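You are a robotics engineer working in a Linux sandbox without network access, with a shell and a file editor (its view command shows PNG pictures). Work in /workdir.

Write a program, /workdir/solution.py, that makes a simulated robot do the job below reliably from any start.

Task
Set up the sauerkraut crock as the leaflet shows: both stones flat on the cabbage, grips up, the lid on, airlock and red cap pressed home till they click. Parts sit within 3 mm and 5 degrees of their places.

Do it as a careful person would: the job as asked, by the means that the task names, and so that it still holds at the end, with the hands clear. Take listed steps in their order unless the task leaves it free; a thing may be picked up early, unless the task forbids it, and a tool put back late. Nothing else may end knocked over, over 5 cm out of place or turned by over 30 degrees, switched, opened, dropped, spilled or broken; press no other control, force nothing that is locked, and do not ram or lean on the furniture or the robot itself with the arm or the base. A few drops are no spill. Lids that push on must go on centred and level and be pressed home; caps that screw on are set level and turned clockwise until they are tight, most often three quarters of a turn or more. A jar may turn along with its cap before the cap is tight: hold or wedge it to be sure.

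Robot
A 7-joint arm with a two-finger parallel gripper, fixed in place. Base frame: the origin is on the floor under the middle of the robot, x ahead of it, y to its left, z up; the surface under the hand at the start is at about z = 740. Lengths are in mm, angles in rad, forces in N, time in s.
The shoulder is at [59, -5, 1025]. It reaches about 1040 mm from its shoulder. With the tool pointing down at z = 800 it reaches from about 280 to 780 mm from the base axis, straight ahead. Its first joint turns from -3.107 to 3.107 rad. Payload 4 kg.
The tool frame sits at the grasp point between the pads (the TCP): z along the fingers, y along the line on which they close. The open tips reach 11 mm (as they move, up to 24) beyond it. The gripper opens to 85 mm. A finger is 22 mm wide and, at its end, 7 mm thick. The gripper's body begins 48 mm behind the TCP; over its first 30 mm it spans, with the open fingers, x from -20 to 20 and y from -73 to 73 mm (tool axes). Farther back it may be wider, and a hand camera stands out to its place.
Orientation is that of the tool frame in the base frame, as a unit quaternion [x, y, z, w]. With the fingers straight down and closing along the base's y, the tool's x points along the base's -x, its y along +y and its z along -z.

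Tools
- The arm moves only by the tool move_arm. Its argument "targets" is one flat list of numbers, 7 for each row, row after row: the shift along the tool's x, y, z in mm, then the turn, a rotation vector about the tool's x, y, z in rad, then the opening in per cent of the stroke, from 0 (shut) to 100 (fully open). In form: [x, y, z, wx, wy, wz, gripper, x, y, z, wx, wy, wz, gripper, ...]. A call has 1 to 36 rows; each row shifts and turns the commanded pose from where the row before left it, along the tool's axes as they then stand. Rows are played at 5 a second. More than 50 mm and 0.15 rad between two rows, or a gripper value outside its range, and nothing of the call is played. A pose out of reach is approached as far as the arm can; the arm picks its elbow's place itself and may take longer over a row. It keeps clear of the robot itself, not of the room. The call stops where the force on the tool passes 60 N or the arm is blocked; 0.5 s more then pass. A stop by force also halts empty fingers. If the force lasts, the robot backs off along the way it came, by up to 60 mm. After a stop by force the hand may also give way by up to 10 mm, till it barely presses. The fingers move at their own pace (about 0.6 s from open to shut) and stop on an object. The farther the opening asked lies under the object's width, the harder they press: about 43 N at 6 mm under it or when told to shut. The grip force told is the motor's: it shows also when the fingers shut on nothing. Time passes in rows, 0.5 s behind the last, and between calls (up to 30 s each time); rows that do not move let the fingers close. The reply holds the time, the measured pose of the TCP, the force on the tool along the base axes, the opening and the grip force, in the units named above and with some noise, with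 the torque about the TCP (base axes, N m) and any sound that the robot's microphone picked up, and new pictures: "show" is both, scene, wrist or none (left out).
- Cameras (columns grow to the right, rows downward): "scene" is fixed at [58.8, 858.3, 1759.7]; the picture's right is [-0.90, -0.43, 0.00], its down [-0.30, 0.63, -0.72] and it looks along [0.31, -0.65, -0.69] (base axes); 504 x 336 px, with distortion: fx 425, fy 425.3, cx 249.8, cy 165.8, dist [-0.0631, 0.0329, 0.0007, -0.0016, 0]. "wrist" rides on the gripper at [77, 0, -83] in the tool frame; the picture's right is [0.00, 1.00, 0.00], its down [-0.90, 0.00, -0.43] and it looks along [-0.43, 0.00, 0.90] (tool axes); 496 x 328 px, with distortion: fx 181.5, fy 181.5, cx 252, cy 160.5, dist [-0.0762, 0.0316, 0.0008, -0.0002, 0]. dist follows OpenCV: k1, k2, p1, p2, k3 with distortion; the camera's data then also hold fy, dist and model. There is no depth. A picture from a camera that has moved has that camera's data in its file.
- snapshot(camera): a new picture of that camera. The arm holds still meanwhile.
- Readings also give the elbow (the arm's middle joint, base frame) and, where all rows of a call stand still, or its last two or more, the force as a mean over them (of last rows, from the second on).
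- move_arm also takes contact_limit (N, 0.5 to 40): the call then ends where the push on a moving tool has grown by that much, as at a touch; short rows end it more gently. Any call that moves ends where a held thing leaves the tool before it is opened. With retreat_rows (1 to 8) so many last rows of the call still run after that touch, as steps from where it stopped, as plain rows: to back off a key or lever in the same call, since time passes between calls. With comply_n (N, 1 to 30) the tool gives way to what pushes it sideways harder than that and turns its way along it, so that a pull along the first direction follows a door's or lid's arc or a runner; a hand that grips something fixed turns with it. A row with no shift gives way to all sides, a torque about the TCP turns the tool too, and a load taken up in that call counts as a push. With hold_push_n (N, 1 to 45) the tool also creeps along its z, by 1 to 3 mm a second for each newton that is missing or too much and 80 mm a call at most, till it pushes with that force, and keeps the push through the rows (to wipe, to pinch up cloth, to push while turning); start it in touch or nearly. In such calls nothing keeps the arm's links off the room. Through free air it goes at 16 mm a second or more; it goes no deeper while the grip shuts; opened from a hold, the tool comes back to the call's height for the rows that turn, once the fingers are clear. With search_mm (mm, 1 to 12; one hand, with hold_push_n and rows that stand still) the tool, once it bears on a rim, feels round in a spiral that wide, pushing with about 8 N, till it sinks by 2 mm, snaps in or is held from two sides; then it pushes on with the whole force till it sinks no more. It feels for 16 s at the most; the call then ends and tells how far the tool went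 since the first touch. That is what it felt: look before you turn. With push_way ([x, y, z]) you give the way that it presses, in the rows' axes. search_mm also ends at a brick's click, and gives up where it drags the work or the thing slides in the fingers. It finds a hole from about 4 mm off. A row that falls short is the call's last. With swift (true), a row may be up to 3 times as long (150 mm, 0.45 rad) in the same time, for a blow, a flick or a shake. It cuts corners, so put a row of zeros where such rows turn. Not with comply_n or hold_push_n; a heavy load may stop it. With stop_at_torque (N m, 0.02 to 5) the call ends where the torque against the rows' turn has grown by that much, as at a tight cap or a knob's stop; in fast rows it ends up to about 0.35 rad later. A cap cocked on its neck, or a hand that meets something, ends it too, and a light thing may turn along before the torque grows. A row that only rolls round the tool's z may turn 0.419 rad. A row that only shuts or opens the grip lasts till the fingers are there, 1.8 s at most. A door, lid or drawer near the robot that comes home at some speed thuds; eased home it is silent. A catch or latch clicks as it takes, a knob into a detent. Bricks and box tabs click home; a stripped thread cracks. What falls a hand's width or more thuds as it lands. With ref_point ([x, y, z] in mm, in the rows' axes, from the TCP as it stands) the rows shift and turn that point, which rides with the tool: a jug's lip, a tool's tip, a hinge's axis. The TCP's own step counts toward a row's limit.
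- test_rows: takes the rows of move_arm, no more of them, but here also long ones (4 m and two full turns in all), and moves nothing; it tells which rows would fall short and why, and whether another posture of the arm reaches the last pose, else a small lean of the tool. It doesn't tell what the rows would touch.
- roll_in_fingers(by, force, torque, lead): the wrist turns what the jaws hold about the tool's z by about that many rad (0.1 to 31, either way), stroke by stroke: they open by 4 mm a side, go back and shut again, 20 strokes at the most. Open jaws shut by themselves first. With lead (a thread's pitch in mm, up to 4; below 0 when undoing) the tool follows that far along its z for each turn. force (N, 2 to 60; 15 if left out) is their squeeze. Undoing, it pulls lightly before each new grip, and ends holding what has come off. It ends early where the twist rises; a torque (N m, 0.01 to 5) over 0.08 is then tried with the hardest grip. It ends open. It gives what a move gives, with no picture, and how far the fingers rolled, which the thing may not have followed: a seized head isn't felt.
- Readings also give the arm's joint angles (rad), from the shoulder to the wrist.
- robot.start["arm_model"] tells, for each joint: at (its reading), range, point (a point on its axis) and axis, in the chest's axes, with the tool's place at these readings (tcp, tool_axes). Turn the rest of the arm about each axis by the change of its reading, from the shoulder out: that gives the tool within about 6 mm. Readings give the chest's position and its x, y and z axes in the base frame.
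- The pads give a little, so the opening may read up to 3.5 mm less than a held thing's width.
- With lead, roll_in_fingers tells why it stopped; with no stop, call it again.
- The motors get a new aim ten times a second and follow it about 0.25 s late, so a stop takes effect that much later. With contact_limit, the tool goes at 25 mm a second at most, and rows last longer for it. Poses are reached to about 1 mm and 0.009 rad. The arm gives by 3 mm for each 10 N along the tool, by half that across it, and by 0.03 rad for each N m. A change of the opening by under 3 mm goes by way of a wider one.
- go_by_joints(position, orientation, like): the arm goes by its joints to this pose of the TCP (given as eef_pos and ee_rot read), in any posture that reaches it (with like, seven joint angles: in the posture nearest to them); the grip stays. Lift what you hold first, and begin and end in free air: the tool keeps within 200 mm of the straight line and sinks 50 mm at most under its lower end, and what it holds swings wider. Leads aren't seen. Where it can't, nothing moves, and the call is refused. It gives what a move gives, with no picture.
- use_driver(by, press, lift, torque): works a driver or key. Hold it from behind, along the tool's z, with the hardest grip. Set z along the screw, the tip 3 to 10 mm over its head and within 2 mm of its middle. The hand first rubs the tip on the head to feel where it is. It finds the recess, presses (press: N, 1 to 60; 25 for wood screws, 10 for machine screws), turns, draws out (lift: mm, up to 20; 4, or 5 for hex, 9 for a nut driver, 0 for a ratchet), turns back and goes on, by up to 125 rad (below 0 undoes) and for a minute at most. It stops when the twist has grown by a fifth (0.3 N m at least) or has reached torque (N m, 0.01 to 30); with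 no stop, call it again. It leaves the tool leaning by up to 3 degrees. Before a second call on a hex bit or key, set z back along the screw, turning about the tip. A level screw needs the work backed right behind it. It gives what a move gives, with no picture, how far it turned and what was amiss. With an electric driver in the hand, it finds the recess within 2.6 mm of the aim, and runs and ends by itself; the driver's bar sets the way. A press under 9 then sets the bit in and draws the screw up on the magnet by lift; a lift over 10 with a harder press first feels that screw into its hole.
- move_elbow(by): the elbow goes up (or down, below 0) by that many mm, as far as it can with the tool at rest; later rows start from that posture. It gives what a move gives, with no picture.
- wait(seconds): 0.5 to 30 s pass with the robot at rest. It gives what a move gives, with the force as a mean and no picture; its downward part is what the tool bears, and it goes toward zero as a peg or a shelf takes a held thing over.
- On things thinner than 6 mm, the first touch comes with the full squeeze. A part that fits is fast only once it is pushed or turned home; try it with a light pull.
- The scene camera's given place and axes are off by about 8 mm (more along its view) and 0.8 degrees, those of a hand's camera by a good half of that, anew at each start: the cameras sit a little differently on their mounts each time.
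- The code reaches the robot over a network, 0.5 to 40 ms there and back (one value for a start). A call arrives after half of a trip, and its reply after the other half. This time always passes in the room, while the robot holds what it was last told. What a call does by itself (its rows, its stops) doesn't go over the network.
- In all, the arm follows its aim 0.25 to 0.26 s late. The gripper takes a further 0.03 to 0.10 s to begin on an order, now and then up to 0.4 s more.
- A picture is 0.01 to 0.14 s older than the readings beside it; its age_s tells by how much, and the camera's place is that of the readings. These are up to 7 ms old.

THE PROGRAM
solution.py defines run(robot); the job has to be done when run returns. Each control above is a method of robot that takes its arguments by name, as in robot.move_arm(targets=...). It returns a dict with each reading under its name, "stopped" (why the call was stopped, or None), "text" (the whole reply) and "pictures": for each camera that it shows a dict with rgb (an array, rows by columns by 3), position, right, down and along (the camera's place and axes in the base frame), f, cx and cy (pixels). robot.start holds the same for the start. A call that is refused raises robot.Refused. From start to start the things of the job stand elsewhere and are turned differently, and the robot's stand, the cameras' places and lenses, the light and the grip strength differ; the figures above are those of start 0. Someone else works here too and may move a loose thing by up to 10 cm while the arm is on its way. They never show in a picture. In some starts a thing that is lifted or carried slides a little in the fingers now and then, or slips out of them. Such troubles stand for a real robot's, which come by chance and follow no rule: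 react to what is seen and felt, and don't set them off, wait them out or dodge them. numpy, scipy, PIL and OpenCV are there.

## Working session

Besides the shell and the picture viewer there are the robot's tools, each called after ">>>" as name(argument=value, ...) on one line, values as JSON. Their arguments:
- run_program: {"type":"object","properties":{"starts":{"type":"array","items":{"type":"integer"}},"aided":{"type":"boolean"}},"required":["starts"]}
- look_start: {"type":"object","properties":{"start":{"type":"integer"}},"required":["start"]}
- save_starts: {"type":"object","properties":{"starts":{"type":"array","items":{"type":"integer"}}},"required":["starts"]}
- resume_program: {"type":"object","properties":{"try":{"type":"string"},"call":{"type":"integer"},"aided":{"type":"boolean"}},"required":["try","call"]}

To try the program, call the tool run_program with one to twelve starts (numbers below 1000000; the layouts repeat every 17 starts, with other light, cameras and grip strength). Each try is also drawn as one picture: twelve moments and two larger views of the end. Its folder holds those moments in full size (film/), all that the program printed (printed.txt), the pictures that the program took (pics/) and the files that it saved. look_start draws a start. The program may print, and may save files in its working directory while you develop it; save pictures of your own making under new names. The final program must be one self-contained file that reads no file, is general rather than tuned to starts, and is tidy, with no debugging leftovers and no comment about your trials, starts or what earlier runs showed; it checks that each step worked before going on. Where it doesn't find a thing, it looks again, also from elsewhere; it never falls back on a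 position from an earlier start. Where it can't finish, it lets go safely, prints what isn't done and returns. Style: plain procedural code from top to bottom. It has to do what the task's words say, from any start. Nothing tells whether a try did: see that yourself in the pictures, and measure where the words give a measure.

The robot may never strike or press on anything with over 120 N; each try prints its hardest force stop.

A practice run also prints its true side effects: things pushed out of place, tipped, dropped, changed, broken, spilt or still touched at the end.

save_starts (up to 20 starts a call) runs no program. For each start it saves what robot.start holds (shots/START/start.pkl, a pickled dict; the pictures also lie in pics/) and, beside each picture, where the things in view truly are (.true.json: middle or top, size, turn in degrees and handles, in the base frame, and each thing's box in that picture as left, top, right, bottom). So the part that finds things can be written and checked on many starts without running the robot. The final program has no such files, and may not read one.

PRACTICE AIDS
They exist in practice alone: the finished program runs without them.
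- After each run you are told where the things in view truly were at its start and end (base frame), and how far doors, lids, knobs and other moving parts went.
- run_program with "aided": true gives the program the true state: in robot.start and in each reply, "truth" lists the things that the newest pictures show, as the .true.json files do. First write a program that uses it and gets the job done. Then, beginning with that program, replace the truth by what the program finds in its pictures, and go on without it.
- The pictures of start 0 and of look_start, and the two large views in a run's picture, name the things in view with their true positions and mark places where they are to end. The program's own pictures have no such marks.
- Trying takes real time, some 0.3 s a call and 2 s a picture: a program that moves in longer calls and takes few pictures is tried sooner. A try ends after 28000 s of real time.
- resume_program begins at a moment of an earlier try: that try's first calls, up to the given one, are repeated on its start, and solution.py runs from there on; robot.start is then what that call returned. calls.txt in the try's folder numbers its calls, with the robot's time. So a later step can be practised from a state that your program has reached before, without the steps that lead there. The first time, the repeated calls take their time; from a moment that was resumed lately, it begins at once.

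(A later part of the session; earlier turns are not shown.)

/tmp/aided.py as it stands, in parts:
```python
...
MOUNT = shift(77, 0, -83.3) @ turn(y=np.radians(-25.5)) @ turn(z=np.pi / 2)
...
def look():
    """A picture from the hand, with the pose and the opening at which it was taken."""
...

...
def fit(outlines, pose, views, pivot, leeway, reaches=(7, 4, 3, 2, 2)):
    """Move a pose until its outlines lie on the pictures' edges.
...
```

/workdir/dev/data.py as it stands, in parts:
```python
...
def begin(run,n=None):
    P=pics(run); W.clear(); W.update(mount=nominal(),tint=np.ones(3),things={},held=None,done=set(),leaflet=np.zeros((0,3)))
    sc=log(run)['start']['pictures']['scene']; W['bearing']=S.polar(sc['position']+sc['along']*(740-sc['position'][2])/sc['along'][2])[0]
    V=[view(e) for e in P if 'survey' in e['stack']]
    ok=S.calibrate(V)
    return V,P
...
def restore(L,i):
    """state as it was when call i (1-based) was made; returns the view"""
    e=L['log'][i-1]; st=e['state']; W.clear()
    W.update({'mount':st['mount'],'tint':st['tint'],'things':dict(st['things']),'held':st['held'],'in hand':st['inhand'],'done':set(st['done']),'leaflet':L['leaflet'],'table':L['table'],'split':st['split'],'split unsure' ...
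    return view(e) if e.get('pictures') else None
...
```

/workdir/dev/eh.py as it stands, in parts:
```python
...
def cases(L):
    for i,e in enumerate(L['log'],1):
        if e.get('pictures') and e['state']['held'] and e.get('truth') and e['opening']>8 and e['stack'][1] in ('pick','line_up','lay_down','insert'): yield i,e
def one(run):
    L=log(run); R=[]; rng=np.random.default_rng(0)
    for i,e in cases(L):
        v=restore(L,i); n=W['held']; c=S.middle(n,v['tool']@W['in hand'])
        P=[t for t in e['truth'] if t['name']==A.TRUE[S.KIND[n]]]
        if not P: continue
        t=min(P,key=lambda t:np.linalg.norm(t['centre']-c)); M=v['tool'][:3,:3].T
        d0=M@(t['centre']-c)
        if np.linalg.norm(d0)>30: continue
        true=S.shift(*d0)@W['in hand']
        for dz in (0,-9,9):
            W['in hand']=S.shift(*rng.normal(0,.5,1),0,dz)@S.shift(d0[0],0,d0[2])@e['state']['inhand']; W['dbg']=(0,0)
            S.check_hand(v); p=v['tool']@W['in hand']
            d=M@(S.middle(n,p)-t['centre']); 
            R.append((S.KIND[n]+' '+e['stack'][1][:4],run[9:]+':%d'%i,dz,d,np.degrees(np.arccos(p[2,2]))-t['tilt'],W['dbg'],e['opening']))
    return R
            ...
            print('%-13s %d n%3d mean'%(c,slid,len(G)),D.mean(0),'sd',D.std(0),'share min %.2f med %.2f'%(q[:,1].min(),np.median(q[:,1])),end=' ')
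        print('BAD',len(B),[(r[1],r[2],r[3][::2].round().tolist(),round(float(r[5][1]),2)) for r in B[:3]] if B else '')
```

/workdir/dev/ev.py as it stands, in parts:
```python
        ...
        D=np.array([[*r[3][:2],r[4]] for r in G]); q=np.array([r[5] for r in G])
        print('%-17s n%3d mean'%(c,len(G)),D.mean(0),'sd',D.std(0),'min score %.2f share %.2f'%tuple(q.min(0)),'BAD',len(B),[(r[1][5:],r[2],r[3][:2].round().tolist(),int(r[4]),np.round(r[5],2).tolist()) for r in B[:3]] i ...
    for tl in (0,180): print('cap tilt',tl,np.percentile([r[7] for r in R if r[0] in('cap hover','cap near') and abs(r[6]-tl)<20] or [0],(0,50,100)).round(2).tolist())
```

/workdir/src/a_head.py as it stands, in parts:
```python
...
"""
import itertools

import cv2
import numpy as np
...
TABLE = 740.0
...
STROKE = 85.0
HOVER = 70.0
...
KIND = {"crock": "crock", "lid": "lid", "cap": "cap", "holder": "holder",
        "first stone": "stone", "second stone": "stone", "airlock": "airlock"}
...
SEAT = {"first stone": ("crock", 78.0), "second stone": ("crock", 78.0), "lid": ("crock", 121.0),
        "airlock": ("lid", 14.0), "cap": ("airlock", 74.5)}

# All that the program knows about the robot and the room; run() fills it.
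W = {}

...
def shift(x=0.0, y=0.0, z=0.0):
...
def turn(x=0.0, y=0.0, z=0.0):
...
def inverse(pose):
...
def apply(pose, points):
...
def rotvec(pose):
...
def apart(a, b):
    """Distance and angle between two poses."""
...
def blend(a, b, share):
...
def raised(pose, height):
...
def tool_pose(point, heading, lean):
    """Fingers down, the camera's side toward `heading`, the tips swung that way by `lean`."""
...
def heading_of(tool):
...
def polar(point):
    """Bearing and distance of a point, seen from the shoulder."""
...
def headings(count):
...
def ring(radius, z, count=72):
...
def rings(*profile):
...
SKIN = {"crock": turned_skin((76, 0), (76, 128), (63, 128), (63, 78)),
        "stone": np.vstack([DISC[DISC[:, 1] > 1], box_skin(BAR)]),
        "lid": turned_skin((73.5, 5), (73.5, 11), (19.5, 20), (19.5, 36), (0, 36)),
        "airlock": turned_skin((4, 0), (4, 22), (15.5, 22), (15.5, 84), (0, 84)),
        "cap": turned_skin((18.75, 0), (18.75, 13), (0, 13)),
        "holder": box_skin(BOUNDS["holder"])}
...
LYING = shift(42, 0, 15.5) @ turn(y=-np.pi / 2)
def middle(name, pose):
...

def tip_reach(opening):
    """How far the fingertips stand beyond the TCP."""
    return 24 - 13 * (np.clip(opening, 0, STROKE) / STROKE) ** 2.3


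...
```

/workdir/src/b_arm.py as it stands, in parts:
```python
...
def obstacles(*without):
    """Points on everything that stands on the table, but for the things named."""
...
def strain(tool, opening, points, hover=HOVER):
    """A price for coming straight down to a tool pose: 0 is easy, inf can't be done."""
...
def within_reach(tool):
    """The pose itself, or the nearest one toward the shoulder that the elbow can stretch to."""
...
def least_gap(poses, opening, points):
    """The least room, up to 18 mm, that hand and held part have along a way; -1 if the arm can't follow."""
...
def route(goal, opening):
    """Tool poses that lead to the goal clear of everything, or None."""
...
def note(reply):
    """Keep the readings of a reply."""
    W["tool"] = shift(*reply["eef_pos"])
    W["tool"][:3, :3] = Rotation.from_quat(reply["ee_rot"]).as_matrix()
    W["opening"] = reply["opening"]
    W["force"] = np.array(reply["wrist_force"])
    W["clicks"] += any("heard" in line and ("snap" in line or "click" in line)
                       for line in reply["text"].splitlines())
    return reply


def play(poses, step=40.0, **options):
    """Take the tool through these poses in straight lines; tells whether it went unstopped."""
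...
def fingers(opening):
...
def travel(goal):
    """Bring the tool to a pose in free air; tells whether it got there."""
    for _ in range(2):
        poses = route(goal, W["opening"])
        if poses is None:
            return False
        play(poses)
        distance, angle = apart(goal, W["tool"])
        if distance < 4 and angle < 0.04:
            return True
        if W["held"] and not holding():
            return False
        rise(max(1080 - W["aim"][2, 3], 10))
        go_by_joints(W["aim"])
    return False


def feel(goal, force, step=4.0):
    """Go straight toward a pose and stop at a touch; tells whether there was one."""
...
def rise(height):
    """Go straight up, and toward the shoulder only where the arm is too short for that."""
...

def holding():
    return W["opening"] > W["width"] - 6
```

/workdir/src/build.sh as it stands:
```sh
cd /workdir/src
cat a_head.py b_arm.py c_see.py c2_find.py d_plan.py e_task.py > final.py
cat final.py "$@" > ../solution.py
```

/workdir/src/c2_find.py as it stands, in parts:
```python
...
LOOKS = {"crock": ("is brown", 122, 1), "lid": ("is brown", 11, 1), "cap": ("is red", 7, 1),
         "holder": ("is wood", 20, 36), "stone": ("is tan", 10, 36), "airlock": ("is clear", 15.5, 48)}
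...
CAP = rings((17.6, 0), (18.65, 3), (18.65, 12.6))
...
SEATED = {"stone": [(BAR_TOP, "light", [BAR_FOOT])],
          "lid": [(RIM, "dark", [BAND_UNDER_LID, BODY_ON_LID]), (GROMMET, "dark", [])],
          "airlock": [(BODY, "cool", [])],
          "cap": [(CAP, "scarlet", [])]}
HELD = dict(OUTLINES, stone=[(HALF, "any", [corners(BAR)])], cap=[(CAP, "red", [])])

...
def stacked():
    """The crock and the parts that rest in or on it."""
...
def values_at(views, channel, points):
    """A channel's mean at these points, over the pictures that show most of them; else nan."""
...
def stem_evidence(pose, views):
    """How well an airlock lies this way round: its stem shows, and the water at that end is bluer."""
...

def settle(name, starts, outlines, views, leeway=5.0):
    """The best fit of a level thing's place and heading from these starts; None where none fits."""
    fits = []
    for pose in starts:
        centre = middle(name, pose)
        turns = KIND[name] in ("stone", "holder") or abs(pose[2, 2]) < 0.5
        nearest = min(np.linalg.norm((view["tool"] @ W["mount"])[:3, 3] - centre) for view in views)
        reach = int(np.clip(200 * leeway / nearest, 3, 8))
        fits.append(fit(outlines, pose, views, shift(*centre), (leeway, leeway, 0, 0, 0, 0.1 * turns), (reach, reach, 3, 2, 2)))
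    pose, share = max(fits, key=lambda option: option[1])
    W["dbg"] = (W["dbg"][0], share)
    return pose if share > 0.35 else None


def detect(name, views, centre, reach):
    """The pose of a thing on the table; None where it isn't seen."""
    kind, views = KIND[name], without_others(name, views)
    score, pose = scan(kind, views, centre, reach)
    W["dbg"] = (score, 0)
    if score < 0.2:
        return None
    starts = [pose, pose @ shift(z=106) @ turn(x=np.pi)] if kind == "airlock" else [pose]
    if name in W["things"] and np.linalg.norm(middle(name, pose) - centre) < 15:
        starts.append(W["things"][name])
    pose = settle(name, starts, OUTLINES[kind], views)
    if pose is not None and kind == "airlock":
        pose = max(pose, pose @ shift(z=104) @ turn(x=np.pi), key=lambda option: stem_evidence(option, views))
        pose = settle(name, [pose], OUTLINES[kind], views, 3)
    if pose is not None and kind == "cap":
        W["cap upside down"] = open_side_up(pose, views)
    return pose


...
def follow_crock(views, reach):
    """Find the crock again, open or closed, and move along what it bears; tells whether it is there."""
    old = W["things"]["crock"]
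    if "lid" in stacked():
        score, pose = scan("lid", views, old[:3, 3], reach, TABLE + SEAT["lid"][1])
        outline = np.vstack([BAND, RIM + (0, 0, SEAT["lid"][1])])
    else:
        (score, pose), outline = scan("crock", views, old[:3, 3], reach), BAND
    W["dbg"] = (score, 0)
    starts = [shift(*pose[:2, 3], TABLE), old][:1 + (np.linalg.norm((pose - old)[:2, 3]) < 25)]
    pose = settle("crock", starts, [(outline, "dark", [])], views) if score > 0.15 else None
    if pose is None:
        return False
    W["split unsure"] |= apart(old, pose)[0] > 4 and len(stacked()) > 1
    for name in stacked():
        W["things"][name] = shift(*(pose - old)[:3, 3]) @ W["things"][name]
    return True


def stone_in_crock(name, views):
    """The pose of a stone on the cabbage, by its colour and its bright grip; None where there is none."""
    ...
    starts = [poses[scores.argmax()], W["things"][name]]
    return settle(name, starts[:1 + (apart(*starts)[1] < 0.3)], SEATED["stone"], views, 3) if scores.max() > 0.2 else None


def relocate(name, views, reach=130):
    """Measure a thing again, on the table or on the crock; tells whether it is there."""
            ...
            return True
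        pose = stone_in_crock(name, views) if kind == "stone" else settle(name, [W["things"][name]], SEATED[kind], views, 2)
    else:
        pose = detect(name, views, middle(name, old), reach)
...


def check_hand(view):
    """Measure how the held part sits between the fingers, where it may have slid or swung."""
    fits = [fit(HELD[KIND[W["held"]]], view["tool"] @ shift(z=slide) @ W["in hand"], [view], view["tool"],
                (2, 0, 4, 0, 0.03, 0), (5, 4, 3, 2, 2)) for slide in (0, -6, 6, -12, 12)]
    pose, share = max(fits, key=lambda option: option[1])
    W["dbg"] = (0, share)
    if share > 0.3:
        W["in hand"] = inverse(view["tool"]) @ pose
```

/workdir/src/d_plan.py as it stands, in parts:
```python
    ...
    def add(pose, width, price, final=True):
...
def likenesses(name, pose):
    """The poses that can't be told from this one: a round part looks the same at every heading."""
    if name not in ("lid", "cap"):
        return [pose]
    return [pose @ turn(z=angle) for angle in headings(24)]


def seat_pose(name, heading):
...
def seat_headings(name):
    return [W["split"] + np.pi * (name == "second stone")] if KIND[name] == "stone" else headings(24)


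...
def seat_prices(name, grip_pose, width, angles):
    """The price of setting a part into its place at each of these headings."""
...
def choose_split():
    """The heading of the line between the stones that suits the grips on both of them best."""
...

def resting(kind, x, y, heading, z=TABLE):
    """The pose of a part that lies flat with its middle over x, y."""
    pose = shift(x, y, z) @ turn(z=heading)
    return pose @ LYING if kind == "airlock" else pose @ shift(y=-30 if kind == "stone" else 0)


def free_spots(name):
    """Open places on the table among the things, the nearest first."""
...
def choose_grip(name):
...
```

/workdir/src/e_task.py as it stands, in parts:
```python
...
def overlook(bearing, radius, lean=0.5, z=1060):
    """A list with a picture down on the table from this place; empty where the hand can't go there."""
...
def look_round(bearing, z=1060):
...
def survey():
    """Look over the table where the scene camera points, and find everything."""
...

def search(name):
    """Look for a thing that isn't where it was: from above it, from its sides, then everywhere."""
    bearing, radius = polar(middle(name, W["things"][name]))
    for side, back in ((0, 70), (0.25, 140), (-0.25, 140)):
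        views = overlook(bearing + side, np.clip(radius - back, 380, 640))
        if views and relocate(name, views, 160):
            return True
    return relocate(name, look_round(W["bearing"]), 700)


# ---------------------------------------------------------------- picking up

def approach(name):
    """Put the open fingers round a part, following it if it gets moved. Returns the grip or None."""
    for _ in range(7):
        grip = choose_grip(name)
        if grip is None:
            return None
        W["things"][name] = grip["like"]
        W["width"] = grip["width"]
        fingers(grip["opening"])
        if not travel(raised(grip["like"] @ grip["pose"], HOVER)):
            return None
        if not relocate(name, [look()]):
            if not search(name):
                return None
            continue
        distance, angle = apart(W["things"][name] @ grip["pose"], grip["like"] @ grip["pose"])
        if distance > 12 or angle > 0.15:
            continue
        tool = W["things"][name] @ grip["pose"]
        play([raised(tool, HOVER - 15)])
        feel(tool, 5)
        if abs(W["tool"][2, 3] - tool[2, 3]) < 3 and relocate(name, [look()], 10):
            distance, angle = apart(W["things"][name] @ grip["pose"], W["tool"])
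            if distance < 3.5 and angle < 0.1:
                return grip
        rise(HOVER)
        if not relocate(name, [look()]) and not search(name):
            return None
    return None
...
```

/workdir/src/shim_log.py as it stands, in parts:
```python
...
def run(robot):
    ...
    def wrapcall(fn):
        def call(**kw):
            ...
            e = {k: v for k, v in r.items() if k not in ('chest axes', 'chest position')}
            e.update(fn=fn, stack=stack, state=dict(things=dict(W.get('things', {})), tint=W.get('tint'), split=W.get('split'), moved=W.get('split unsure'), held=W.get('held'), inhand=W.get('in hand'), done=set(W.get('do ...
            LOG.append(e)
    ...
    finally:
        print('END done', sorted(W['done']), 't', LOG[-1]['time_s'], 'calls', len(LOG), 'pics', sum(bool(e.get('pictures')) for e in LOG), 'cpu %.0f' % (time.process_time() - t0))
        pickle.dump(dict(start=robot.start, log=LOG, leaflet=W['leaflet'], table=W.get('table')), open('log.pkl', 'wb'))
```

View /workdir/viz/a.png

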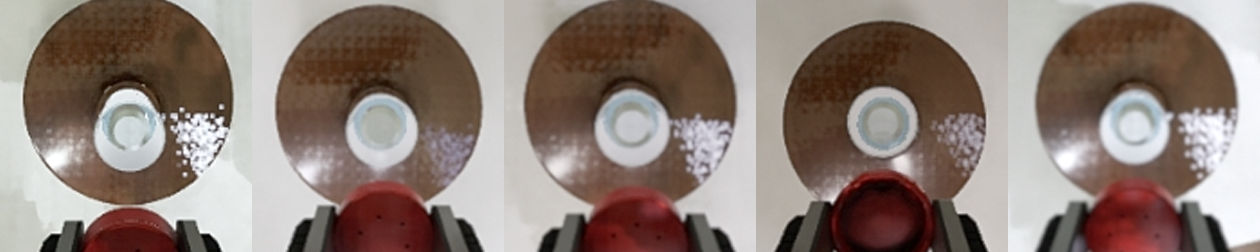

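```bash
cd /workdir; cp -r src /tmp/src_bak4; python - <<'EOF'
def sub(path, *pairs):
    s=open(path).read()
    for a,b in pairs:
        assert s.count(a)==1,(path,a,s.count(a))
        s=s.replace(a,b)
    open(path,'w').write(s)
sub('src/b_arm.py',
('''    """Keep the readings of a reply."""
''','''    """Keep the readings of a reply, and take in a click or the loss of the held part."""
'''),
('''    W["force"] = np.array(reply["wrist_force"])
    W["clicks"] += any("heard" in line and ("snap" in line or "click" in line)
                       for line in reply["text"].splitlines())
    return reply
''','''    name = W["held"]
    if name and W["opening"] < W["width"] - 4:
        W["things"][name] = resting(KIND[name], *middle(name, W["tool"] @ W["in hand"])[:2], 0)
        W["held"] = None
    elif name and re.search("heard.*(snap|click)", reply["text"]):
        W["seated"].add(name)
    return reply
'''),
('''    for _ in range(2):
        poses = route(goal, W["opening"])''','''    held = W["held"]
    for _ in range(2):
        poses = route(goal, W["opening"])'''),
('''        if distance < 4 and angle < 0.04:
            return True
        if W["held"] and not holding():
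            return False
''','''        if W["held"] != held:
            return False
        if distance < 4 and angle < 0.04:
            return True
'''),
('''

def holding():
    return W["opening"] > W["width"] - 6
''',''),
)
sub('src/a_head.py',('import itertools\n','import itertools\nimport re\n'),
('''def tip_reach(opening):''','''def resting(kind, x, y, heading, z=TABLE):
    """The pose of a part that lies flat with its middle over x, y."""
    pose = shift(x, y, z) @ turn(z=heading)
    return pose @ LYING if kind == "airlock" else pose @ shift(y=-30 if kind == "stone" else 0)


def tip_reach(opening):'''))
sub('src/d_plan.py',
('''def resting(kind, x, y, heading, z=TABLE):
    """The pose of a part that lies flat with its middle over x, y."""
    pose = shift(x, y, z) @ turn(z=heading)
    return pose @ LYING if kind == "airlock" else pose @ shift(y=-30 if kind == "stone" else 0)


''',''),
('''    if name not in ("lid", "cap"):
        return [pose]''','''    if KIND[name] == "stone" or pose[2, 2] < 0.5:
        return [pose]'''),
('''    return [W["split"] + np.pi * (name == "second stone")] if KIND[name] == "stone" else headings(24)
''','''    """The headings that a part may have in its place. A stone has to face the one that is in already."""
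    if KIND[name] != "stone":
        return headings(24)
    if MATE[name] in stacked():
        x, y, _ = W["things"][MATE[name]][:3, 0]
        return [np.arctan2(-y, -x)]
    return [W["split"] + np.pi * (name == "second stone")]
'''))
sub('src/a_head.py',('''
# All that the program''','''MATE = {"first stone": "second stone", "second stone": "first stone"}

# All that the program'''))
open('src/d_plan.py','a').write('''

def quarter_turns(spot, heading):
    """For each of the two quarter turns that bring a cap over: the grip, and the cap's middle before and after."""
    flat, on_edge = (shift(*spot, TABLE + height) @ turn(z=heading) for height in (6.5, 18.75))
    first, second = (tool_pose(corner, 0, np.radians(48)) @ shift(11 * side, 0, -tip_reach(37.5))
                     for corner, side in (((0, 0, -5), 1), ((5, 0, 0), -1)))
    return [(first, flat, on_edge), (second, on_edge, flat)]


def turning_place():
    """A spot and a heading with room for the hand to lean to both sides over the cap."""
    points, best = obstacles("cap"), (np.inf, None)
    for spot in free_spots("cap")[:60:4]:
        for heading in polar(spot)[0] + headings(12):
            grip, flat, _ = quarter_turns(spot, heading)[0]
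            tools = [flat @ turn(y=angle) @ grip for angle in np.linspace(0, np.pi / 2, 5)]
            if least_gap(tools, 50, points) > 10:
                price = sum(strain(tool, 50, points, 40) for tool in tools[::2])
                best = min(best, (price, (spot, heading)), key=lambda option: option[0])
        if best[0] < 0.5:
            break
    return best[1]
''')
sub('src/c2_find.py',
('''        pose = max(pose, pose @ shift(z=104) @ turn(x=np.pi), key=lambda option: stem_evidence(option, views))
''','''        known = W["things"][name][:3, 2] if reach <= 10 else np.zeros(3)
        pose = max(pose, pose @ shift(z=104) @ turn(x=np.pi),
                   key=lambda option: stem_evidence(option, views) + known @ option[:3, 2])
'''),
('''    W["split unsure"] |= apart(old, pose)[0] > 4 and len(stacked()) > 1
''',''),
('''        pose = stone_in_crock(name, views) if kind == "stone" else settle(name, [W["things"][name]], SEATED[kind], views, 2)
''','''        pose = stone_in_crock(name, views) if kind == "stone" else part_on_crock(name, views)
'''),
('''if scores.max() > 0.2 else None

''','''if scores.max() > 0.3 else None


def part_on_crock(name, views):
    """The pose of the lid, the airlock or the cap in its place; None where it isn't there."""
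    pose = W["things"][name]
    if values_at(views, LOOKS[name][0], apply(pose, PATCH[name])) < 0.2:
        return None
    return settle(name, [pose], SEATED[name], views, 2, 0.5)

'''),
('''leeway=5.0):''','''leeway=5.0, least_share=0.35):'''),
('''    return pose if share > 0.35 else None''','''    return pose if share > least_share else None'''),
('''HELD = dict(''','''# Where they show their colour there.
PATCH = {"lid": ring(45, 16), "airlock": rings((11, 45), (11, 65), (11, 84)), "cap": ring(11, 12.6)}
HELD = dict('''),
)
s=open('src/c2_find.py').read(); i=s.index('def check_hand')
open('src/c2_find.py','w').write(s[:i]+'''def check_hand(view):
    """Measure how the held part sits between the fingers, where it may have slid or swung."""
    name, tool = W["held"], view["tool"]
    old, pivot = tool @ W["in hand"], shift(*tool[:3, 3]) @ turn(z=heading_of(tool))
    leeway = (2 if name == "airlock" else 0.3, 0, 4, 0, 0.03, 0)
    fits = [fit(HELD[KIND[name]], raised(old, height), [view], pivot, leeway, (5, 4, 3, 2, 2))
            for height in (0, -6, 6, -12, 12)]
    pose, share = max(fits, key=lambda option: option[1])
    W["dbg"] = (0, share)
    if share > 0.45 and (np.linalg.norm(middle(name, pose) - middle(name, old)) > 1.5 or apart(old, pose)[1] > 0.035):
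        W["in hand"] = inverse(tool) @ pose
''')
s=open('src/e_task.py').read(); i=s.index('def search')
open('src/e_task.py','w').write(s[:i]+'''def search(name):
    """Look for a thing from above where it should be, then from its sides, then everywhere."""
    crock, (x, y, _) = W["things"]["crock"], middle(name, W["things"][name])
    bearing, radius = polar(crock[:3, 3] if name in stacked() else (x, y))
    top = max(apply(W["things"][other], SKIN[KIND[other]])[:, 2].max() for other in stacked())
    views = []
    for side, back, z in ((0, 28, top + 80), (0.25, 140, 1060), (-0.25, 140, 1060)):
        new = overlook(bearing + side, np.clip(radius - back, 330, 720), z=z)
        if new and relocate(name, new, 160):
            return True
        views += new
    if name in SEAT and name not in W["seated"]:
        if views and np.hypot(x - crock[0, 3], y - crock[1, 3]) < 130:
            W["things"][name] = seat_pose(name, 0)
            if relocate(name, views):
                return True
        W["things"][name] = resting(KIND[name], x, y, 0)
    return relocate(name, look_round(W["bearing"]), 700)


# ---------------------------------------------------------------- picking up and laying down

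def approach(name):
    """Put the open fingers round a part, following it if it gets moved. Returns the grip or None."""
    for _ in range(7):
        grip = choose_grip(name)
        if grip is None:
            return None
        W["things"][name] = grip["like"]
        fingers(grip["opening"])
        if not travel(raised(grip["like"] @ grip["pose"], HOVER)):
            return None
        if not relocate(name, [look()]):
            if not search(name):
                return None
            continue
        distance, angle = apart(W["things"][name] @ grip["pose"], grip["like"] @ grip["pose"])
        if distance > 12 or angle > 0.15:
            continue
        tool = W["things"][name] @ grip["pose"]
        play([raised(tool, HOVER - 15)])
        if lower(tool, 5, 4, 0) < 3 and relocate(name, [look()], 10):
            distance, angle = apart(W["things"][name] @ grip["pose"], W["tool"])
            if distance < 3.5 and angle < 0.1:
                return grip
        rise(HOVER)
        if not relocate(name, [look()]) and not search(name):
            return None
    return None


def grasp(name, width):
    """Shut the fingers; tells whether they hold something of this width."""
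    fingers(0)
    W["width"] = width
    W["held"] = name if abs(W["opening"] - width) < 4 else None
    return bool(W["held"])


def pick(name):
    """Take a part and lift it. Returns the grip, or None where the hand is still empty."""
    grip = approach(name)
    if grip is None:
        return None
    slack = inverse(W["tool"]) @ W["things"][name] @ grip["pose"]
    W["in hand"] = shift(slack[0, 3], 0, slack[2, 3]) @ turn(y=rotvec(slack)[1]) @ inverse(grip["pose"])
    W["seated"].discard(name)
    if not grasp(name, grip["width"]):
        fingers(grip["opening"])
    rise(HOVER)
    return grip if W["held"] else None


def let_go(room):
    """Open the fingers so much wider than the held part, and lift them clear."""
    name, W["held"] = W["held"], None
    if name:
        W["things"][name] = W["tool"] @ W["in hand"]
        fingers(W["width"] + room)
    rise(HOVER)


def lower(goal, force, step, beyond=14):
    """Feel down to a pose and beyond; a stop on the way is tried twice. Returns the height over the pose."""
    for _ in range(2):
        feel(raised(goal, -beyond), force, step)
        if W["tool"][2, 3] - goal[2, 3] < 3:
            break
    return W["tool"][2, 3] - goal[2, 3]


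def hover(goal):
    """Carry the held part to a tool pose and take a picture. Returns it, or None where that fails."""
    view = look() if W["held"] and travel(goal) else None
    if view is None or not W["held"]:
        return None
    check_hand(view)
    return view


def set_down(pose):
    """Bring the held part down on the table at this pose; tells whether it stands there."""
    if not hover(raised(pose @ inverse(W["in hand"]), 45)):
        return False
    tool = pose @ inverse(W["in hand"])
    play([raised(tool, 25)])
    if lower(tool, 3, 2) < 12:
        return bool(W["held"])
    rise(HOVER)
    return False


def put_aside():
    """Lay the held part on a free spot, or else on what is under it."""
    name, points = W["held"], obstacles(W["held"])
    poses = [resting(KIND[name], *spot, angle) for spot in free_spots(name)[:24:6] for angle in headings(12)]
    poses.sort(key=lambda pose: strain(pose @ inverse(W["in hand"]), W["width"] + 20, points))
    if not any(set_down(pose) for pose in poses[:4]) and W["held"]:
        lower(raised(W["aim"], TABLE + 20 - W["aim"][2, 3]), 3, 4)
    let_go(20)


def turn_cap_over():
    """Set the held cap down and bring its open side down, taking it anew for each quarter turn."""
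    place = turning_place()
    if place is None or not set_down(resting("cap", *place[0], place[1])):
        return
    tips = shift(z=tip_reach(37.5))
    for grip, before, after in quarter_turns(*place):
        W["held"], W["things"]["cap"] = None, resting("cap", *place[0], 0)
        fingers(49)
        swing = [raised(blend(W["aim"] @ tips, before @ grip @ tips, share), 5) @ inverse(tips)
                 for share in np.linspace(0, 1, 24)]
        play(swing)
        lower(before @ grip, 5, 2, 0)
        if not grasp("cap", 37.5):
            fingers(49)
            break
        W["in hand"] = inverse(after @ turn(y=np.pi / 2) @ grip) @ W["things"]["cap"]
        lifted = raised(before, TABLE + 32 - before[2, 3])
        play([lifted @ turn(y=angle) @ grip for angle in np.linspace(0, np.pi / 2, 16)], 8)
        if not W["held"]:
            break
        lower(after @ turn(y=np.pi / 2) @ grip, 2.5, 1.5, 4)
    let_go(12)


# ---------------------------------------------------------------- putting in place

def seat_tool(name, heading):
    return seat_pose(name, heading) @ inverse(W["in hand"])


def line_up(name):
    """Hover with the held part, measuring it and its seat. Returns the tool pose that seats it."""
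    below = SEAT[name][0]
    back, height = {"stone": (35, 80), "lid": (65, 60), "airlock": (0, 45), "cap": (35, 35)}[KIND[name]]
    for _ in range(5):
        angles, crock = seat_headings(name), W["things"]["crock"]
        heading = angles[np.argmin(seat_prices(name, inverse(W["in hand"]), W["width"], angles))]
        goal = seat_tool(name, heading)
        way = heading_of(goal)
        view = hover(within_reach(shift(-back * np.cos(way), -back * np.sin(way), height) @ goal))
        if not view or not (relocate(below, [view]) or search(below)):
            return None
        if MATE.get(name) in stacked() and apart(crock, W["things"]["crock"])[0] > 5:
            if not search(MATE[name]):
                return None
            continue
        distance, angle = apart(goal, seat_tool(name, heading))
        if distance < 8 and angle < 0.08:
            return seat_tool(name, heading)
    return None


def press(force):
    """Push the held part down, then take the load off again."""
    feel(raised(W["aim"], -force - 5), force, 1)
    play([raised(W["aim"], W["tool"][2, 3] - W["aim"][2, 3])])


def insert(name):
    """Lower the held part till it is felt to sit in its place, and press it home."""
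    entry, force, step, slack = {"stone": (62, 4, 3, 4), "lid": (26, 5, 2, 4),
                                 "airlock": (32, 3, 1.2, 12), "cap": (20, 2.5, 0.8, 6)}[KIND[name]]
    for ahead, aside in ((0, 0), (0, 0), (2, 0), (-2, 0), (0, 2), (0, -2), (4, 0), (-4, 0)):
        goal = line_up(name)
        if goal is None:
            return
        goal = shift(*apply(turn(z=heading_of(goal)), (ahead, aside, 0))) @ goal
        berth = goal @ W["in hand"] @ shift(y=2 * (MATE.get(name) in stacked())) @ inverse(W["in hand"])
        if not W["held"] or not travel(raised(berth, entry)):
            return
        height = lower(berth, force, step)
        print(name[:3], "stop %.1f" % height, end="; ")
        if W["held"] and -12.5 < height < slack:
            if MATE.get(name) in stacked():
                play([raised(berth, height + 3), raised(goal, height + 3)])
                lower(goal, force, 2)
            for push in {"stone": (), "lid": (10,)}.get(KIND[name], (12, 20, 30)):
                press(push)
                if name in W["seated"] or not W["held"]:
                    break
            if W["held"] and name not in ("airlock", "cap"):
                W["seated"].add(name)
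        if name in W["seated"] or not W["held"]:
            return
        rise(entry)


def in_place(name):
    """Whether a part was felt to seat and was last seen where it belongs."""
    distance, angle = apart(W["things"][name], seat_pose(name, seat_headings(name)[0]))
    if name not in W["seated"] or name not in stacked():
        return False
    return name not in MATE or distance < 2.7 and (angle < 0.07 or MATE[name] not in stacked())


def move(name):
    """Take a part and bring it one step on: into its place, or else to where it can be taken better."""
    grip = pick(name)
    if grip is None:
        return
    if name == "cap" and W["cap upside down"]:
        turn_cap_over()
    elif "detour" in grip:
        if set_down(grip["detour"]):
            let_go(20)
    else:
        insert(name)
        if name in W["seated"] or not W["held"]:
            let_go(11 if name in MATE else 26)
    if W["held"]:
        put_aside()


def set_in_place(name):
    """Get one part into its place, starting over wherever a step fails."""
    for _ in range(12):
        move(name)
        if not search(name):
            return False
        if in_place(name):
            return True
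    return False


def run(robot):
    W.update({"robot": robot, "things": {}, "leaflet": np.zeros((0, 3)), "held": None, "seated": set(),
              "asked": STROKE, "tint": np.ones(3), "mount": MOUNT})
    note(robot.start)
    W["aim"] = W["tool"]
    survey()
    choose_split()
    for name in SEAT:
        if not set_in_place(name):
            print("Not done:", name)
            break
    overlook(W["bearing"], 480)
''')
for p in ('src/shim_log.py',):
    s=open(p).read().replace("set(W.get('done', ()))","set(W.get('seated', ()))").replace("W['done']","W['seated']"); open(p,'w').write(s)
s=open('dev/data.py').read().replace("done=set()","done=set(),seated=set()").replace("'done':set(st['done'])","'done':set(st['done']),'seated':set(st['done']),'width':0"); open('dev/data.py','w').write(s)
EOF
python dev/eh.py | cut -c1-200
```

```text
airlock lay_  0 n  3 mean [-0.  -0.2  0.5 -0.9] sd [0.4 0.4 0.7 1.1] share min 0.70 med 0.78 BAD 1 [('33:87', 0, [2.0, -2.0], 0.77)]
airlock lay_  1 n  7 mean [-0.1 -0.2  0.8 -0.8] sd [0.8 0.3 1.  1.4] share min 0.70 med 0.78 BAD 1 [('33:87', -9, [2.0, -2.0], 0.77)]
airlock line  0 n  7 mean [-0.3 -0.1  0.2 -0.2] sd [0.9 0.6 0.2 0.7] share min 0.52 med 0.69 BAD 0 
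airlock line  1 n 13 mean [-0.6 -0.   0.5  0.4] sd [0.8 0.6 0.6 0.7] share min 0.51 med 0.67 BAD 1 [('31:165', 9, [-6.0, 4.0], 0.51)]
airlock pick  0 n 15 mean [-0.2  0.1  0.1 -0.1] sd [0.5 0.4 0.3 0.5] share min 0.63 med 0.84 BAD 2 [('31:106', 0, [1.0, -3.0], 0.65), ('33:84', 0, [2.0, -3.0], 0.8)]
airlock pick  1 n 23 mean [-0.7  0.1  0.3 -0.9] sd [0.6 0.4 0.6 1. ] share min 0.62 med 0.79 BAD 11 [('29:88', -9, [-1.0, -5.0], 0.56), ('29:88', 9, [-3.0, 13.0], 0.48), ('30:106', -9, [1.0, -6.0], 0.
cap inse      0 n 33 mean [   0.1    0.    -0.2 -173.6] sd [ 0.5  0.6  0.5 30.7] share min 0.71 med 0.96 BAD 0 
cap inse      1 n 47 mean [   0.5    0.    -0.3 -170.1] sd [ 1.2  0.5  1.  36.3] share min 0.49 med 0.95 BAD 19 [('33:148', -9, [-5.0, 5.0], 0.46), ('33:156', 9, [2.0, -2.0], 0.91), ('33:165', 9, [2.0
cap lay_      0 n  3 mean [   0.4   -0.2   -0.8 -178.4] sd [0.5 0.6 0.6 0.4] share min 0.92 med 0.96 BAD 0 
cap lay_      1 n  5 mean [   1.    -0.1   -1.1 -177.2] sd [0.7 0.6 0.5 1.9] share min 0.75 med 1.00 BAD 1 [('33:367', -9, [-3.0, 4.0], 0.48)]
cap line      0 n 35 mean [   0.3   -0.    -0.3 -158.7] sd [ 0.7  0.6  0.6 56.9] share min 0.58 med 0.93 BAD 2 [('33:383', 0, [2.0, -2.0], 0.93), ('34:218', 0, [-1.0, 4.0], 0.54)]
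cap line      1 n 48 mean [   0.5   -0.    -0.4 -162.8] sd [ 1.2  0.5  1.  49. ] share min 0.52 med 0.91 BAD 26 [('31:187', -9, [-2.0, 3.0], 0.53), ('31:187', 9, [2.0, -1.0], 0.96), ('32:219', -9, [-2
cap pick      0 n 10 mean [ -0.1   0.    0.2 -89.7] sd [ 0.6  0.3  0.5 89.6] share min 0.65 med 0.78 BAD 0 
cap pick      1 n 15 mean [  0.5  -0.   -0.2 -93.4] sd [ 1.3  0.4  0.9 89.8] share min 0.51 med 0.82 BAD 5 [('31:182', -9, [-2.0, 2.0], 0.76), ('32:214', -9, [-2.0, 3.0], 0.61), ('33:222', -9, [-3.0, 
lid line      0 n  7 mean [-0.2 -0.1  0.2  0.2] sd [0.3 0.4 0.6 0.1] share min 0.63 med 0.74 BAD 0 
lid line      1 n 14 mean [ 0.2 -0.1  0.4  1.8] sd [0.9 0.4 0.9 0.9] share min 0.55 med 0.71 BAD 0 
lid pick      0 n  7 mean [-0.3  0.2 -0.1  0.3] sd [0.7 0.3 0.3 0.4] share min 0.66 med 0.79 BAD 0 
lid pick      1 n 14 mean [ 0.   0.2 -0.1  1.5] sd [0.8 0.3 0.7 0.8] share min 0.65 med 0.79 BAD 0 
stone lay_    0 n  1 mean [-1.3 -0.6  0.7 -1.9] sd [0. 0. 0. 0.] share min 0.99 med 0.99 BAD 0 
stone lay_    1 n  2 mean [-1.5 -0.6  0.9 -2.4] sd [0.5 0.  0.2 1.5] share min 0.97 med 0.98 BAD 0 
stone line    0 n 40 mean [-0.   0.   0.1  nan] sd [0.5 0.5 0.4 nan] share min 0.67 med 0.88 BAD 8 [('26:46', 0, [-3.0, 4.0], 0.57), ('26:56', 0, [-2.0, 6.0], 0.75), ('26:61', 0, [-1.0, 6.0], 0.76)]
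stone line    1 n 86 mean [0.2 0.1 0.1 0.5] sd [0.5 0.5 0.8 1.3] share min 0.66 med 0.88 BAD 10 [('26:27', 9, [1.0, -3.0], 0.77), ('26:46', -9, [-4.0, 5.0], 0.61), ('26:46', 9, [-1.0, 3.0], 0.59)]
stone pick    0 n 22 mean [0.1 0.  0.2 0.4] sd [0.6 0.8 0.4 0.8] share min 0.57 med 0.83 BAD 10 [('26:42', 0, [2.0, -4.0], 0.62), ('26:103', 0, [-3.0, -3.0], 0.71), ('28:39', 0, [-0.0, -4.0], 0.71)]
stone pick    1 n 45 mean [-0.1  0.   0.3  0.8] sd [0.5 0.7 0.8 1. ] share min 0.60 med 0.81 BAD 19 [('26:42', -9, [1.0, -3.0], 0.64), ('26:42', 9, [2.0, -4.0], 0.61), ('26:103', -9, [-0.0, -16.0], 0./workdir/dev/eh.py:22: RuntimeWarning: invalid value encountered in arccos
  R.append((S.KIND[n]+' '+e['stack'][1][:4],run[9:]+':%d'%i,dz,d,np.degrees(np.arccos(p[2,2]))-t['tilt'],W['dbg'],e['opening']))
```

```bash
cd /workdir; python - <<'EOF'
s=open('src/c2_find.py').read(); i=s.index('def check_hand')
s=s[:i]+'''def check_hand(view):
    """Measure how the held part sits between the fingers, where it may have slid or swung."""
    name, tool = W["held"], view["tool"]
    old = tool @ W["in hand"]
    starts = [raised(old, height) for height in (0, -6, 6, -12, 12)]
    starts += [tool @ shift(z=slide) @ turn(y=swing) @ W["in hand"] for slide, swing in ((-7, 0), (7, 0), (0, -0.12), (0, 0.12))]
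    fits = [fit(HELD[KIND[name]], start, [view], tool, (1.5, 0, 4, 0, 0.03, 0), (5, 4, 3, 2, 2)) for start in starts]
    pose, share = max(fits, key=lambda option: option[1] - 0.004 * apart(old, option[0])[0])
    W["dbg"] = (0, share)
    if share > 0.5 and (np.linalg.norm(middle(name, pose) - middle(name, old)) > 2 or apart(old, pose)[1] > 0.04):
        W["in hand"] = inverse(tool) @ pose
'''
s=s.replace('cap=[(CAP, "red", [])]','cap=[(CAP * (1.015, 1.015, 1), "red", [])]')
open('src/c2_find.py','w').write(s)
s=open('dev/eh.py').read().replace("np.arccos(p[2,2])","np.arccos(p[2,2].clip(-1,1))").replace("('pick','line_up','lay_down','insert')","('line_up','lay_down','hover')"); open('dev/eh.py','w').write(s)
EOF
python dev/eh.py | cut -c1-260; python dev/hand.py 018_start26 40 62 | grep PIC | cut -c1-130;  python dev/hand.py 019_start34 208 220 | grep PIC | cut -c1-130
```

```text
airlock lay_  0 n  4 mean [-0.1 -0.2  0.3 -0.8] sd [1.1 0.3 1.3 1.8] share min 0.70 med 0.78 BAD 0 
airlock lay_  1 n  8 mean [ 0.1 -0.2  0.5 -0.7] sd [0.9 0.3 1.2 1.5] share min 0.71 med 0.78 BAD 0 
airlock line  0 n  7 mean [-0.8 -0.1  0.   0.5] sd [0.7 0.6 0.1 1.8] share min 0.52 med 0.69 BAD 0 
airlock line  1 n 14 mean [-0.6 -0.1  0.5  0.4] sd [0.8 0.6 0.4 0.6] share min 0.52 med 0.69 BAD 0 
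cap lay_      0 n  3 mean [   0.1   -0.2   -0.2 -177.9] sd [0.2 0.6 0.3 2.3] share min 1.00 med 1.00 BAD 0 
cap lay_      1 n  6 mean [   0.2   -0.2    0.3 -177.5] sd [0.6 0.6 0.7 2.8] share min 0.98 med 1.00 BAD 0 
cap line      0 n 37 mean [   0.    -0.     0.6 -151.8] sd [ 0.4  0.5  0.6 61.4] share min 0.81 med 0.98 BAD 0 
cap line      1 n 73 mean [   0.2   -0.     0.5 -154.6] sd [ 0.5  0.5  0.8 58.8] share min 0.81 med 0.95 BAD 1 [('26:184', 9, [-1.0, 4.0], 1.0)]
lid line      0 n  7 mean [ 0.1 -0.1  0.2  0.6] sd [0.7 0.4 0.5 1.1] share min 0.68 med 0.74 BAD 0 
lid line      1 n 14 mean [ 0.2 -0.1  0.3  0.8] sd [0.2 0.4 0.7 0.7] share min 0.66 med 0.74 BAD 0 
stone lay_    0 n  1 mean [-0.5 -0.6 -0.  -3.9] sd [0. 0. 0. 0.] share min 1.00 med 1.00 BAD 0 
stone lay_    1 n  2 mean [-1.5 -0.6  0.9 -2.6] sd [0.3 0.  0.2 0.9] share min 0.99 med 0.99 BAD 0 
stone line    0 n 47 mean [-0.1  0.   0.2  0.2] sd [0.6 0.5 0.4 0.4] share min 0.66 med 0.93 BAD 1 [('26:46', 0, [-3.0, 4.0], 0.59)]
stone line    1 n 93 mean [0.2 0.  0.1 0.7] sd [0.7 0.5 0.7 1.1] share min 0.72 med 0.92 BAD 3 [('26:46', -9, [-4.0, 5.0], 0.59), ('26:46', 9, [-2.0, 4.0], 0.61), ('28:69', 9, [3.0, 5.0], 0.64)]
40 98.5 look/approach z 783.2 op 66.8 F [-0.3  0.   0.4]  PIC
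42 100.8 look/pick z 784.2 op 42.8 F [ 0.2 -0.6  1.7] [-7.2 -0.6 25.3] tilt 0 yaw 57.0 PIC
46 111.0 look/line_up z 940.5 op 42.8 F [ 0.1  0.2 -2.4] [-7.2  0.2 25.6] tilt 1 yaw 85.0 PIC
51 119.4 look/line_up z 940.8 op 41.9 F [-0.2  0.6 -1.9] [-6.4 -0.3 26. ] tilt 9 yaw 89.0 PIC
56 128.0 look/line_up z 941.0 op 41.9 F [ 0.   0.1 -2. ] [-6.1 -0.2 26.3] tilt 9 yaw 89.0 PIC
61 136.5 look/line_up z 940.9 op 41.9 F [ 0.2 -0.4 -1.4] [-6.9  0.3 26. ] tilt 10 yaw 90.0 PIC
210 439.2 look/line_up z 1008.0 op 37.9 F [ 0.9 -0.1 -0.6] [-0.7  0.  18.2] tilt 0 yaw 73.0 PIC
214 446.4 look/insert z 981.1 op 37.9 F [-1.3  0.5  1.1] [-1.  -0.4 18.2] tilt 0 yaw 73.0 PIC
218 450.7 look/line_up z 1008.6 op 37.9 F [-0.1 -0.1  0.7] [-0.8 -0.4 17.8] tilt 0 yaw 73.0 PIC
```

```bash
cd /workdir; python - <<'EOF'
s=open('src/c2_find.py').read(); i=s.index('def check_hand')
s=s[:i]+'''def check_hand(view):
    """Measure how the held part sits between the fingers, where it may have slid or swung."""
    name, tool = W["held"], view["tool"]
    old, outlines = tool @ W["in hand"], HELD[KIND[name]]
    starts = [raised(old, height) for height in (0, -6, 6, -12, 12)]
    starts += [tool @ step @ W["in hand"] for step in (shift(z=-7), shift(z=7), turn(y=-0.12), turn(y=0.12))]
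    pose, share = max((fit(outlines, start, [view], tool, (1.5, 0, 4, 0, 0.03, 0), (5, 4, 3, 2, 2)) for start in starts),
                      key=lambda option: option[1] - 0.004 * apart(old, option[0])[0])
    unmoved = fit(outlines, old, [view], tool, (0.05, 0, 0.05, 0, 0, 0), (2,))[1]
    W["dbg"] = (unmoved, share)
    if share > max(unmoved + 0.15, 0.5) and np.linalg.norm(apply(pose - old, SKIN[KIND[name]]), axis=1).max() > 2:
        W["in hand"] = inverse(tool) @ pose
'''
open('src/c2_find.py','w').write(s)
s=open('dev/eh.py').read().replace("(0,-9,9)","(0,-9,4)").replace("round(float(r[5][1]),2)","np.round(r[5],2).tolist()"); open('dev/eh.py','w').write(s)
EOF
python dev/eh.py | cut -c1-260; python dev/sh.py 018_start26:46:2:light
```

```text
airlock lay_  0 n  4 mean [ 0.1 -0.2  0.5 -1.1] sd [1.1 0.3 1.3 1.8] share min 0.70 med 0.78 BAD 0 
airlock lay_  1 n  8 mean [ 0.2 -0.2  0.4 -0.8] sd [1.  0.3 1.3 1.7] share min 0.69 med 0.78 BAD 0 
airlock line  0 n  7 mean [-0.6 -0.1  0.1 -0.4] sd [0.4 0.6 0.4 0.8] share min 0.52 med 0.69 BAD 0 
airlock line  1 n 14 mean [-0.6 -0.1  0.4  0.6] sd [0.8 0.6 0.4 1. ] share min 0.52 med 0.68 BAD 0 
cap lay_      0 n  3 mean [   0.1   -0.2   -0.2 -177.9] sd [0.2 0.6 0.3 2.3] share min 1.00 med 1.00 BAD 0 
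cap lay_      1 n  6 mean [   0.2   -0.2    0.2 -178.5] sd [0.5 0.6 0.6 2.5] share min 0.98 med 1.00 BAD 0 
cap line      0 n 37 mean [   0.1   -0.     0.4 -153.1] sd [ 0.4  0.5  0.6 61.5] share min 0.81 med 0.98 BAD 0 
cap line      1 n 73 mean [   0.2   -0.     0.5 -154.8] sd [ 0.5  0.5  0.8 59.1] share min 0.81 med 0.95 BAD 1 [('26:184', 4, [-0.0, 3.0], [0.0, 1.0])]
lid line      0 n  7 mean [ 0.3 -0.1  0.3  0.6] sd [0.5 0.4 0.5 1.1] share min 0.68 med 0.74 BAD 0 
lid line      1 n 14 mean [ 0.2 -0.1  0.3  0.9] sd [0.2 0.4 0.7 0.8] share min 0.67 med 0.74 BAD 0 
stone lay_    0 n  1 mean [-2.1 -0.6  1.2 -3.4] sd [0. 0. 0. 0.] share min 1.00 med 1.00 BAD 0 
stone lay_    1 n  2 mean [-1.5 -0.6  0.9 -2.6] sd [0.4 0.  0.2 0.9] share min 0.99 med 0.99 BAD 0 
stone line    0 n 47 mean [0.  0.  0.2 0.3] sd [0.6 0.5 0.4 0.5] share min 0.66 med 0.93 BAD 1 [('26:46', 0, [-3.0, 4.0], [0.3, 0.59])]
stone line    1 n 94 mean [0.3 0.  0.1 0.8] sd [0.7 0.5 0.7 1.1] share min 0.65 med 0.92 BAD 2 [('26:46', -9, [-4.0, 5.0], [0.28, 0.59]), ('26:46', 4, [-2.0, 4.0], [0.4, 0.62])]
```

```bash
cd /workdir; ls runs/019_start31 | head -20; cat runs/019_start31/printed.txt | tail -5 | cut -c1-300; sh src/build.sh shim_log.py shim_check.py; python -c "import solution"; du -sh runs; df -h /workdir | tail -1
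```

```text
calls.txt
film
film.png
log.pkl
pics
printed.txt
solution.py
see 28 first stone False [71.  8.  0.] 0
fir stop 0.2; sec stop -0.0; lid stop 0.3;   ! 131 267.9 ['play', 'travel', 'line_up', 'insert'] ['heard: thud'] stopped in row 9: the held thing left the tool; the commanded pose is now the measured one [653.6 199.2 920.1] 0.0
air stop 1.5; see 172 airlock False [-0.1 -1.5  0.3] 0
see 187 airlock False [0. 0. 0.] 0
cap stop 1.1; END done ['airlock', 'cap', 'first stone', 'lid', 'second stone'] t 390.4 calls 197 pics 45 cpu 24
935M	runs
/dev/vda        252G  2.4G   79G   3% /
```

>>> run_program(starts=[39,42,46,50], aided=true)

```text
start 39: the program ran to its end; ended at 324 s after 141 calls; force stops 0; side effects: none; picture: runs/020_start39/film.png
truly, at the start (base frame, mm): stoneware crock middle [664.0, -126.0, 804.0], turned -6.0 degrees; weighting stone middle [457.0, 213.0, 758.0], turned -105.0 degrees; weighting stone middle [463.0, -259.0, 758.0], turned 115.0 degrees; crock lid middle [668.0, 69.0, 758.0], turned -1.0 degrees; airlock middle [776.0, 217.0, 756.0], turned -142.0 degrees; red airlock cap middle [800.0, -117.0, 746.0], turned 145.0 degrees; airlock holder middle [655.0, 276.0, 756.0], turned -75.0 degrees
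truly, at the end (base frame, mm): stoneware crock middle [664.0, -126.0, 804.0], turned -6.0 degrees; crock lid middle [663.0, -126.0, 879.0], turned -15.0 degrees; airlock middle [663.0, -126.0, 917.0], turned -78.0 degrees; red airlock cap middle [663.0, -126.0, 956.0], turned 158.0 degrees; airlock holder middle [655.0, 276.0, 756.0], turned -75.0 degrees
fir stop 0.4; sec stop 0.2;   ! 64 147.1 ['play', 'rise', 'pick', 'move'] [] stopped in row 5: the held thing left the tool; the commanded pose is now the measured one [665.1  68.4 854.8] 0.0
lid stop -0.3;   see 103 airlock True moved 10 err [-0.2  0.1 -0.5] dbg 0.46 0.84
air stop 1.6; cap stop 0.2; END done ['airlock', 'cap', 'first stone', 'lid', 'second stone'] t 323.6 calls 141 pics 34 cpu 22

start 42: the program ran to its end; ended at 346 s after 170 calls; force stops 0; side effects: none; picture: runs/020_start42/film.png
truly, at the start (base frame, mm): stoneware crock middle [538.0, 478.0, 804.0], turned -44.0 degrees; weighting stone middle [352.0, 426.0, 758.0], turned 132.0 degrees; weighting stone middle [675.0, 246.0, 758.0], turned 29.0 degrees; crock lid middle [494.0, 716.0, 758.0], turned -44.0 degrees; airlock middle [353.0, 637.0, 756.0], turned -144.0 degrees; red airlock cap middle [696.0, 519.0, 746.0], turned -110.0 degrees
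truly, at the end (base frame, mm): stoneware crock middle [538.0, 478.0, 804.0], turned -44.0 degrees; crock lid middle [539.0, 478.0, 879.0], turned -31.0 degrees; airlock middle [539.0, 478.0, 917.0], turned -175.0 degrees; red airlock cap middle [539.0, 478.0, 956.0], turned -110.0 degrees; airlock holder middle [314.0, 603.0, 756.0], turned -54.0 degrees
fir stop 1.9; sec stop 0.1;   see 62 second stone False moved 1 err [-0.1  2.4  0.3] dbg 0.51 0.00
lid stop 0.2; air stop 1.2;   see 132 airlock False moved 0 err [1.4 1.8 0.3] dbg 0.52 0.50
cap stop 7.2;   see 142 airlock False moved 1 err [1.3 1.1 0.3] dbg 0.52 0.48
cap stop 7.1;   see 151 airlock False moved 0 err [1.4 1.2 0.3] dbg 0.51 0.49
cap stop 8.9;   hand 159 cap [-1.1 -0.1  2.1] tilt 0
  see 159 airlock False moved 0 err [1.4 1.1 0.3] dbg 0.51 0.48
cap stop -1.7;   see 168 cap True moved 1 err [ 0.6  0.2 -2.9] dbg 0.58 0.52
END done ['airlock', 'cap', 'first stone', 'lid', 'second stone'] t 346.1 calls 170 pics 39 cpu 18

start 46: the program ran to its end; ended at 271 s after 114 calls; force stops 0; side effects: none; picture: runs/020_start46/film.png
truly, at the start (base frame, mm): stoneware crock middle [538.0, 418.0, 804.0], turned 152.0 degrees; weighting stone middle [367.0, 493.0, 758.0], turned -149.0 degrees; weighting stone middle [609.0, 243.0, 758.0], turned -129.0 degrees; crock lid middle [511.0, 678.0, 758.0], turned -42.0 degrees; airlock middle [234.0, 488.0, 756.0], turned 34.0 degrees; red airlock cap middle [710.0, 373.0, 746.0], turned -73.0 degrees
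truly, at the end (base frame, mm): stoneware crock middle [538.0, 418.0, 804.0], turned 152.0 degrees; crock lid middle [536.0, 418.0, 879.0], turned -58.0 degrees; airlock middle [536.0, 418.0, 917.0], turned -89.0 degrees; red airlock cap middle [536.0, 418.0, 956.0], turned -58.0 degrees; airlock holder middle [228.0, 592.0, 756.0], turned -50.0 degrees
fir stop 0.9;   see 43 crock True moved 1 err [-2.6  0.4  0. ] dbg 0.50 0.81
sec stop 2.1;   see 51 second stone False moved 2 err [ 0.4 -1.6  2. ] dbg 0.45 0.00
  see 54 second stone False moved 2 err [-1.8 -1.6  2. ] dbg 0.61 0.00
  see 56 second stone True moved 3 err [-3.5 -1.3  0. ] dbg 0.51 1.00
lid stop 0.1; air stop 0.5; cap stop 0.3; END done ['airlock', 'cap', 'first stone', 'lid', 'second stone'] t 270.8 calls 114 pics 29 cpu 16

start 50: the program ran to its end; ended at 324 s after 150 calls; force stops 0; side effects: none; picture: runs/020_start50/film.png
truly, at the start (base frame, mm): stoneware crock middle [473.0, -172.0, 804.0], turned 72.0 degrees; weighting stone middle [664.0, -190.0, 758.0], turned -72.0 degrees; weighting stone middle [643.0, -419.0, 758.0], turned 132.0 degrees; crock lid middle [698.0, 55.0, 758.0], turned -93.0 degrees; airlock middle [664.0, 211.0, 756.0], turned -4.0 degrees; red airlock cap middle [815.0, -166.0, 746.0], turned 45.0 degrees
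truly, at the end (base frame, mm): stoneware crock middle [473.0, -172.0, 804.0], turned 72.0 degrees; crock lid middle [473.0, -171.0, 879.0], turned -124.0 degrees; airlock middle [473.0, -171.0, 917.0], turned -12.0 degrees; red airlock cap middle [473.0, -171.0, 956.0], turned 44.0 degrees
fir stop 0.4;   see 35 first stone False moved 0 err [0.9 1.2 0.4] dbg 0.49 0.00
sec stop 2.7; lid stop 0.0; air stop 0.2; cap stop 0.8; END done ['airlock', 'cap', 'first stone', 'lid', 'second stone'] t 324.0 calls 150 pics 37 cpu 20
```

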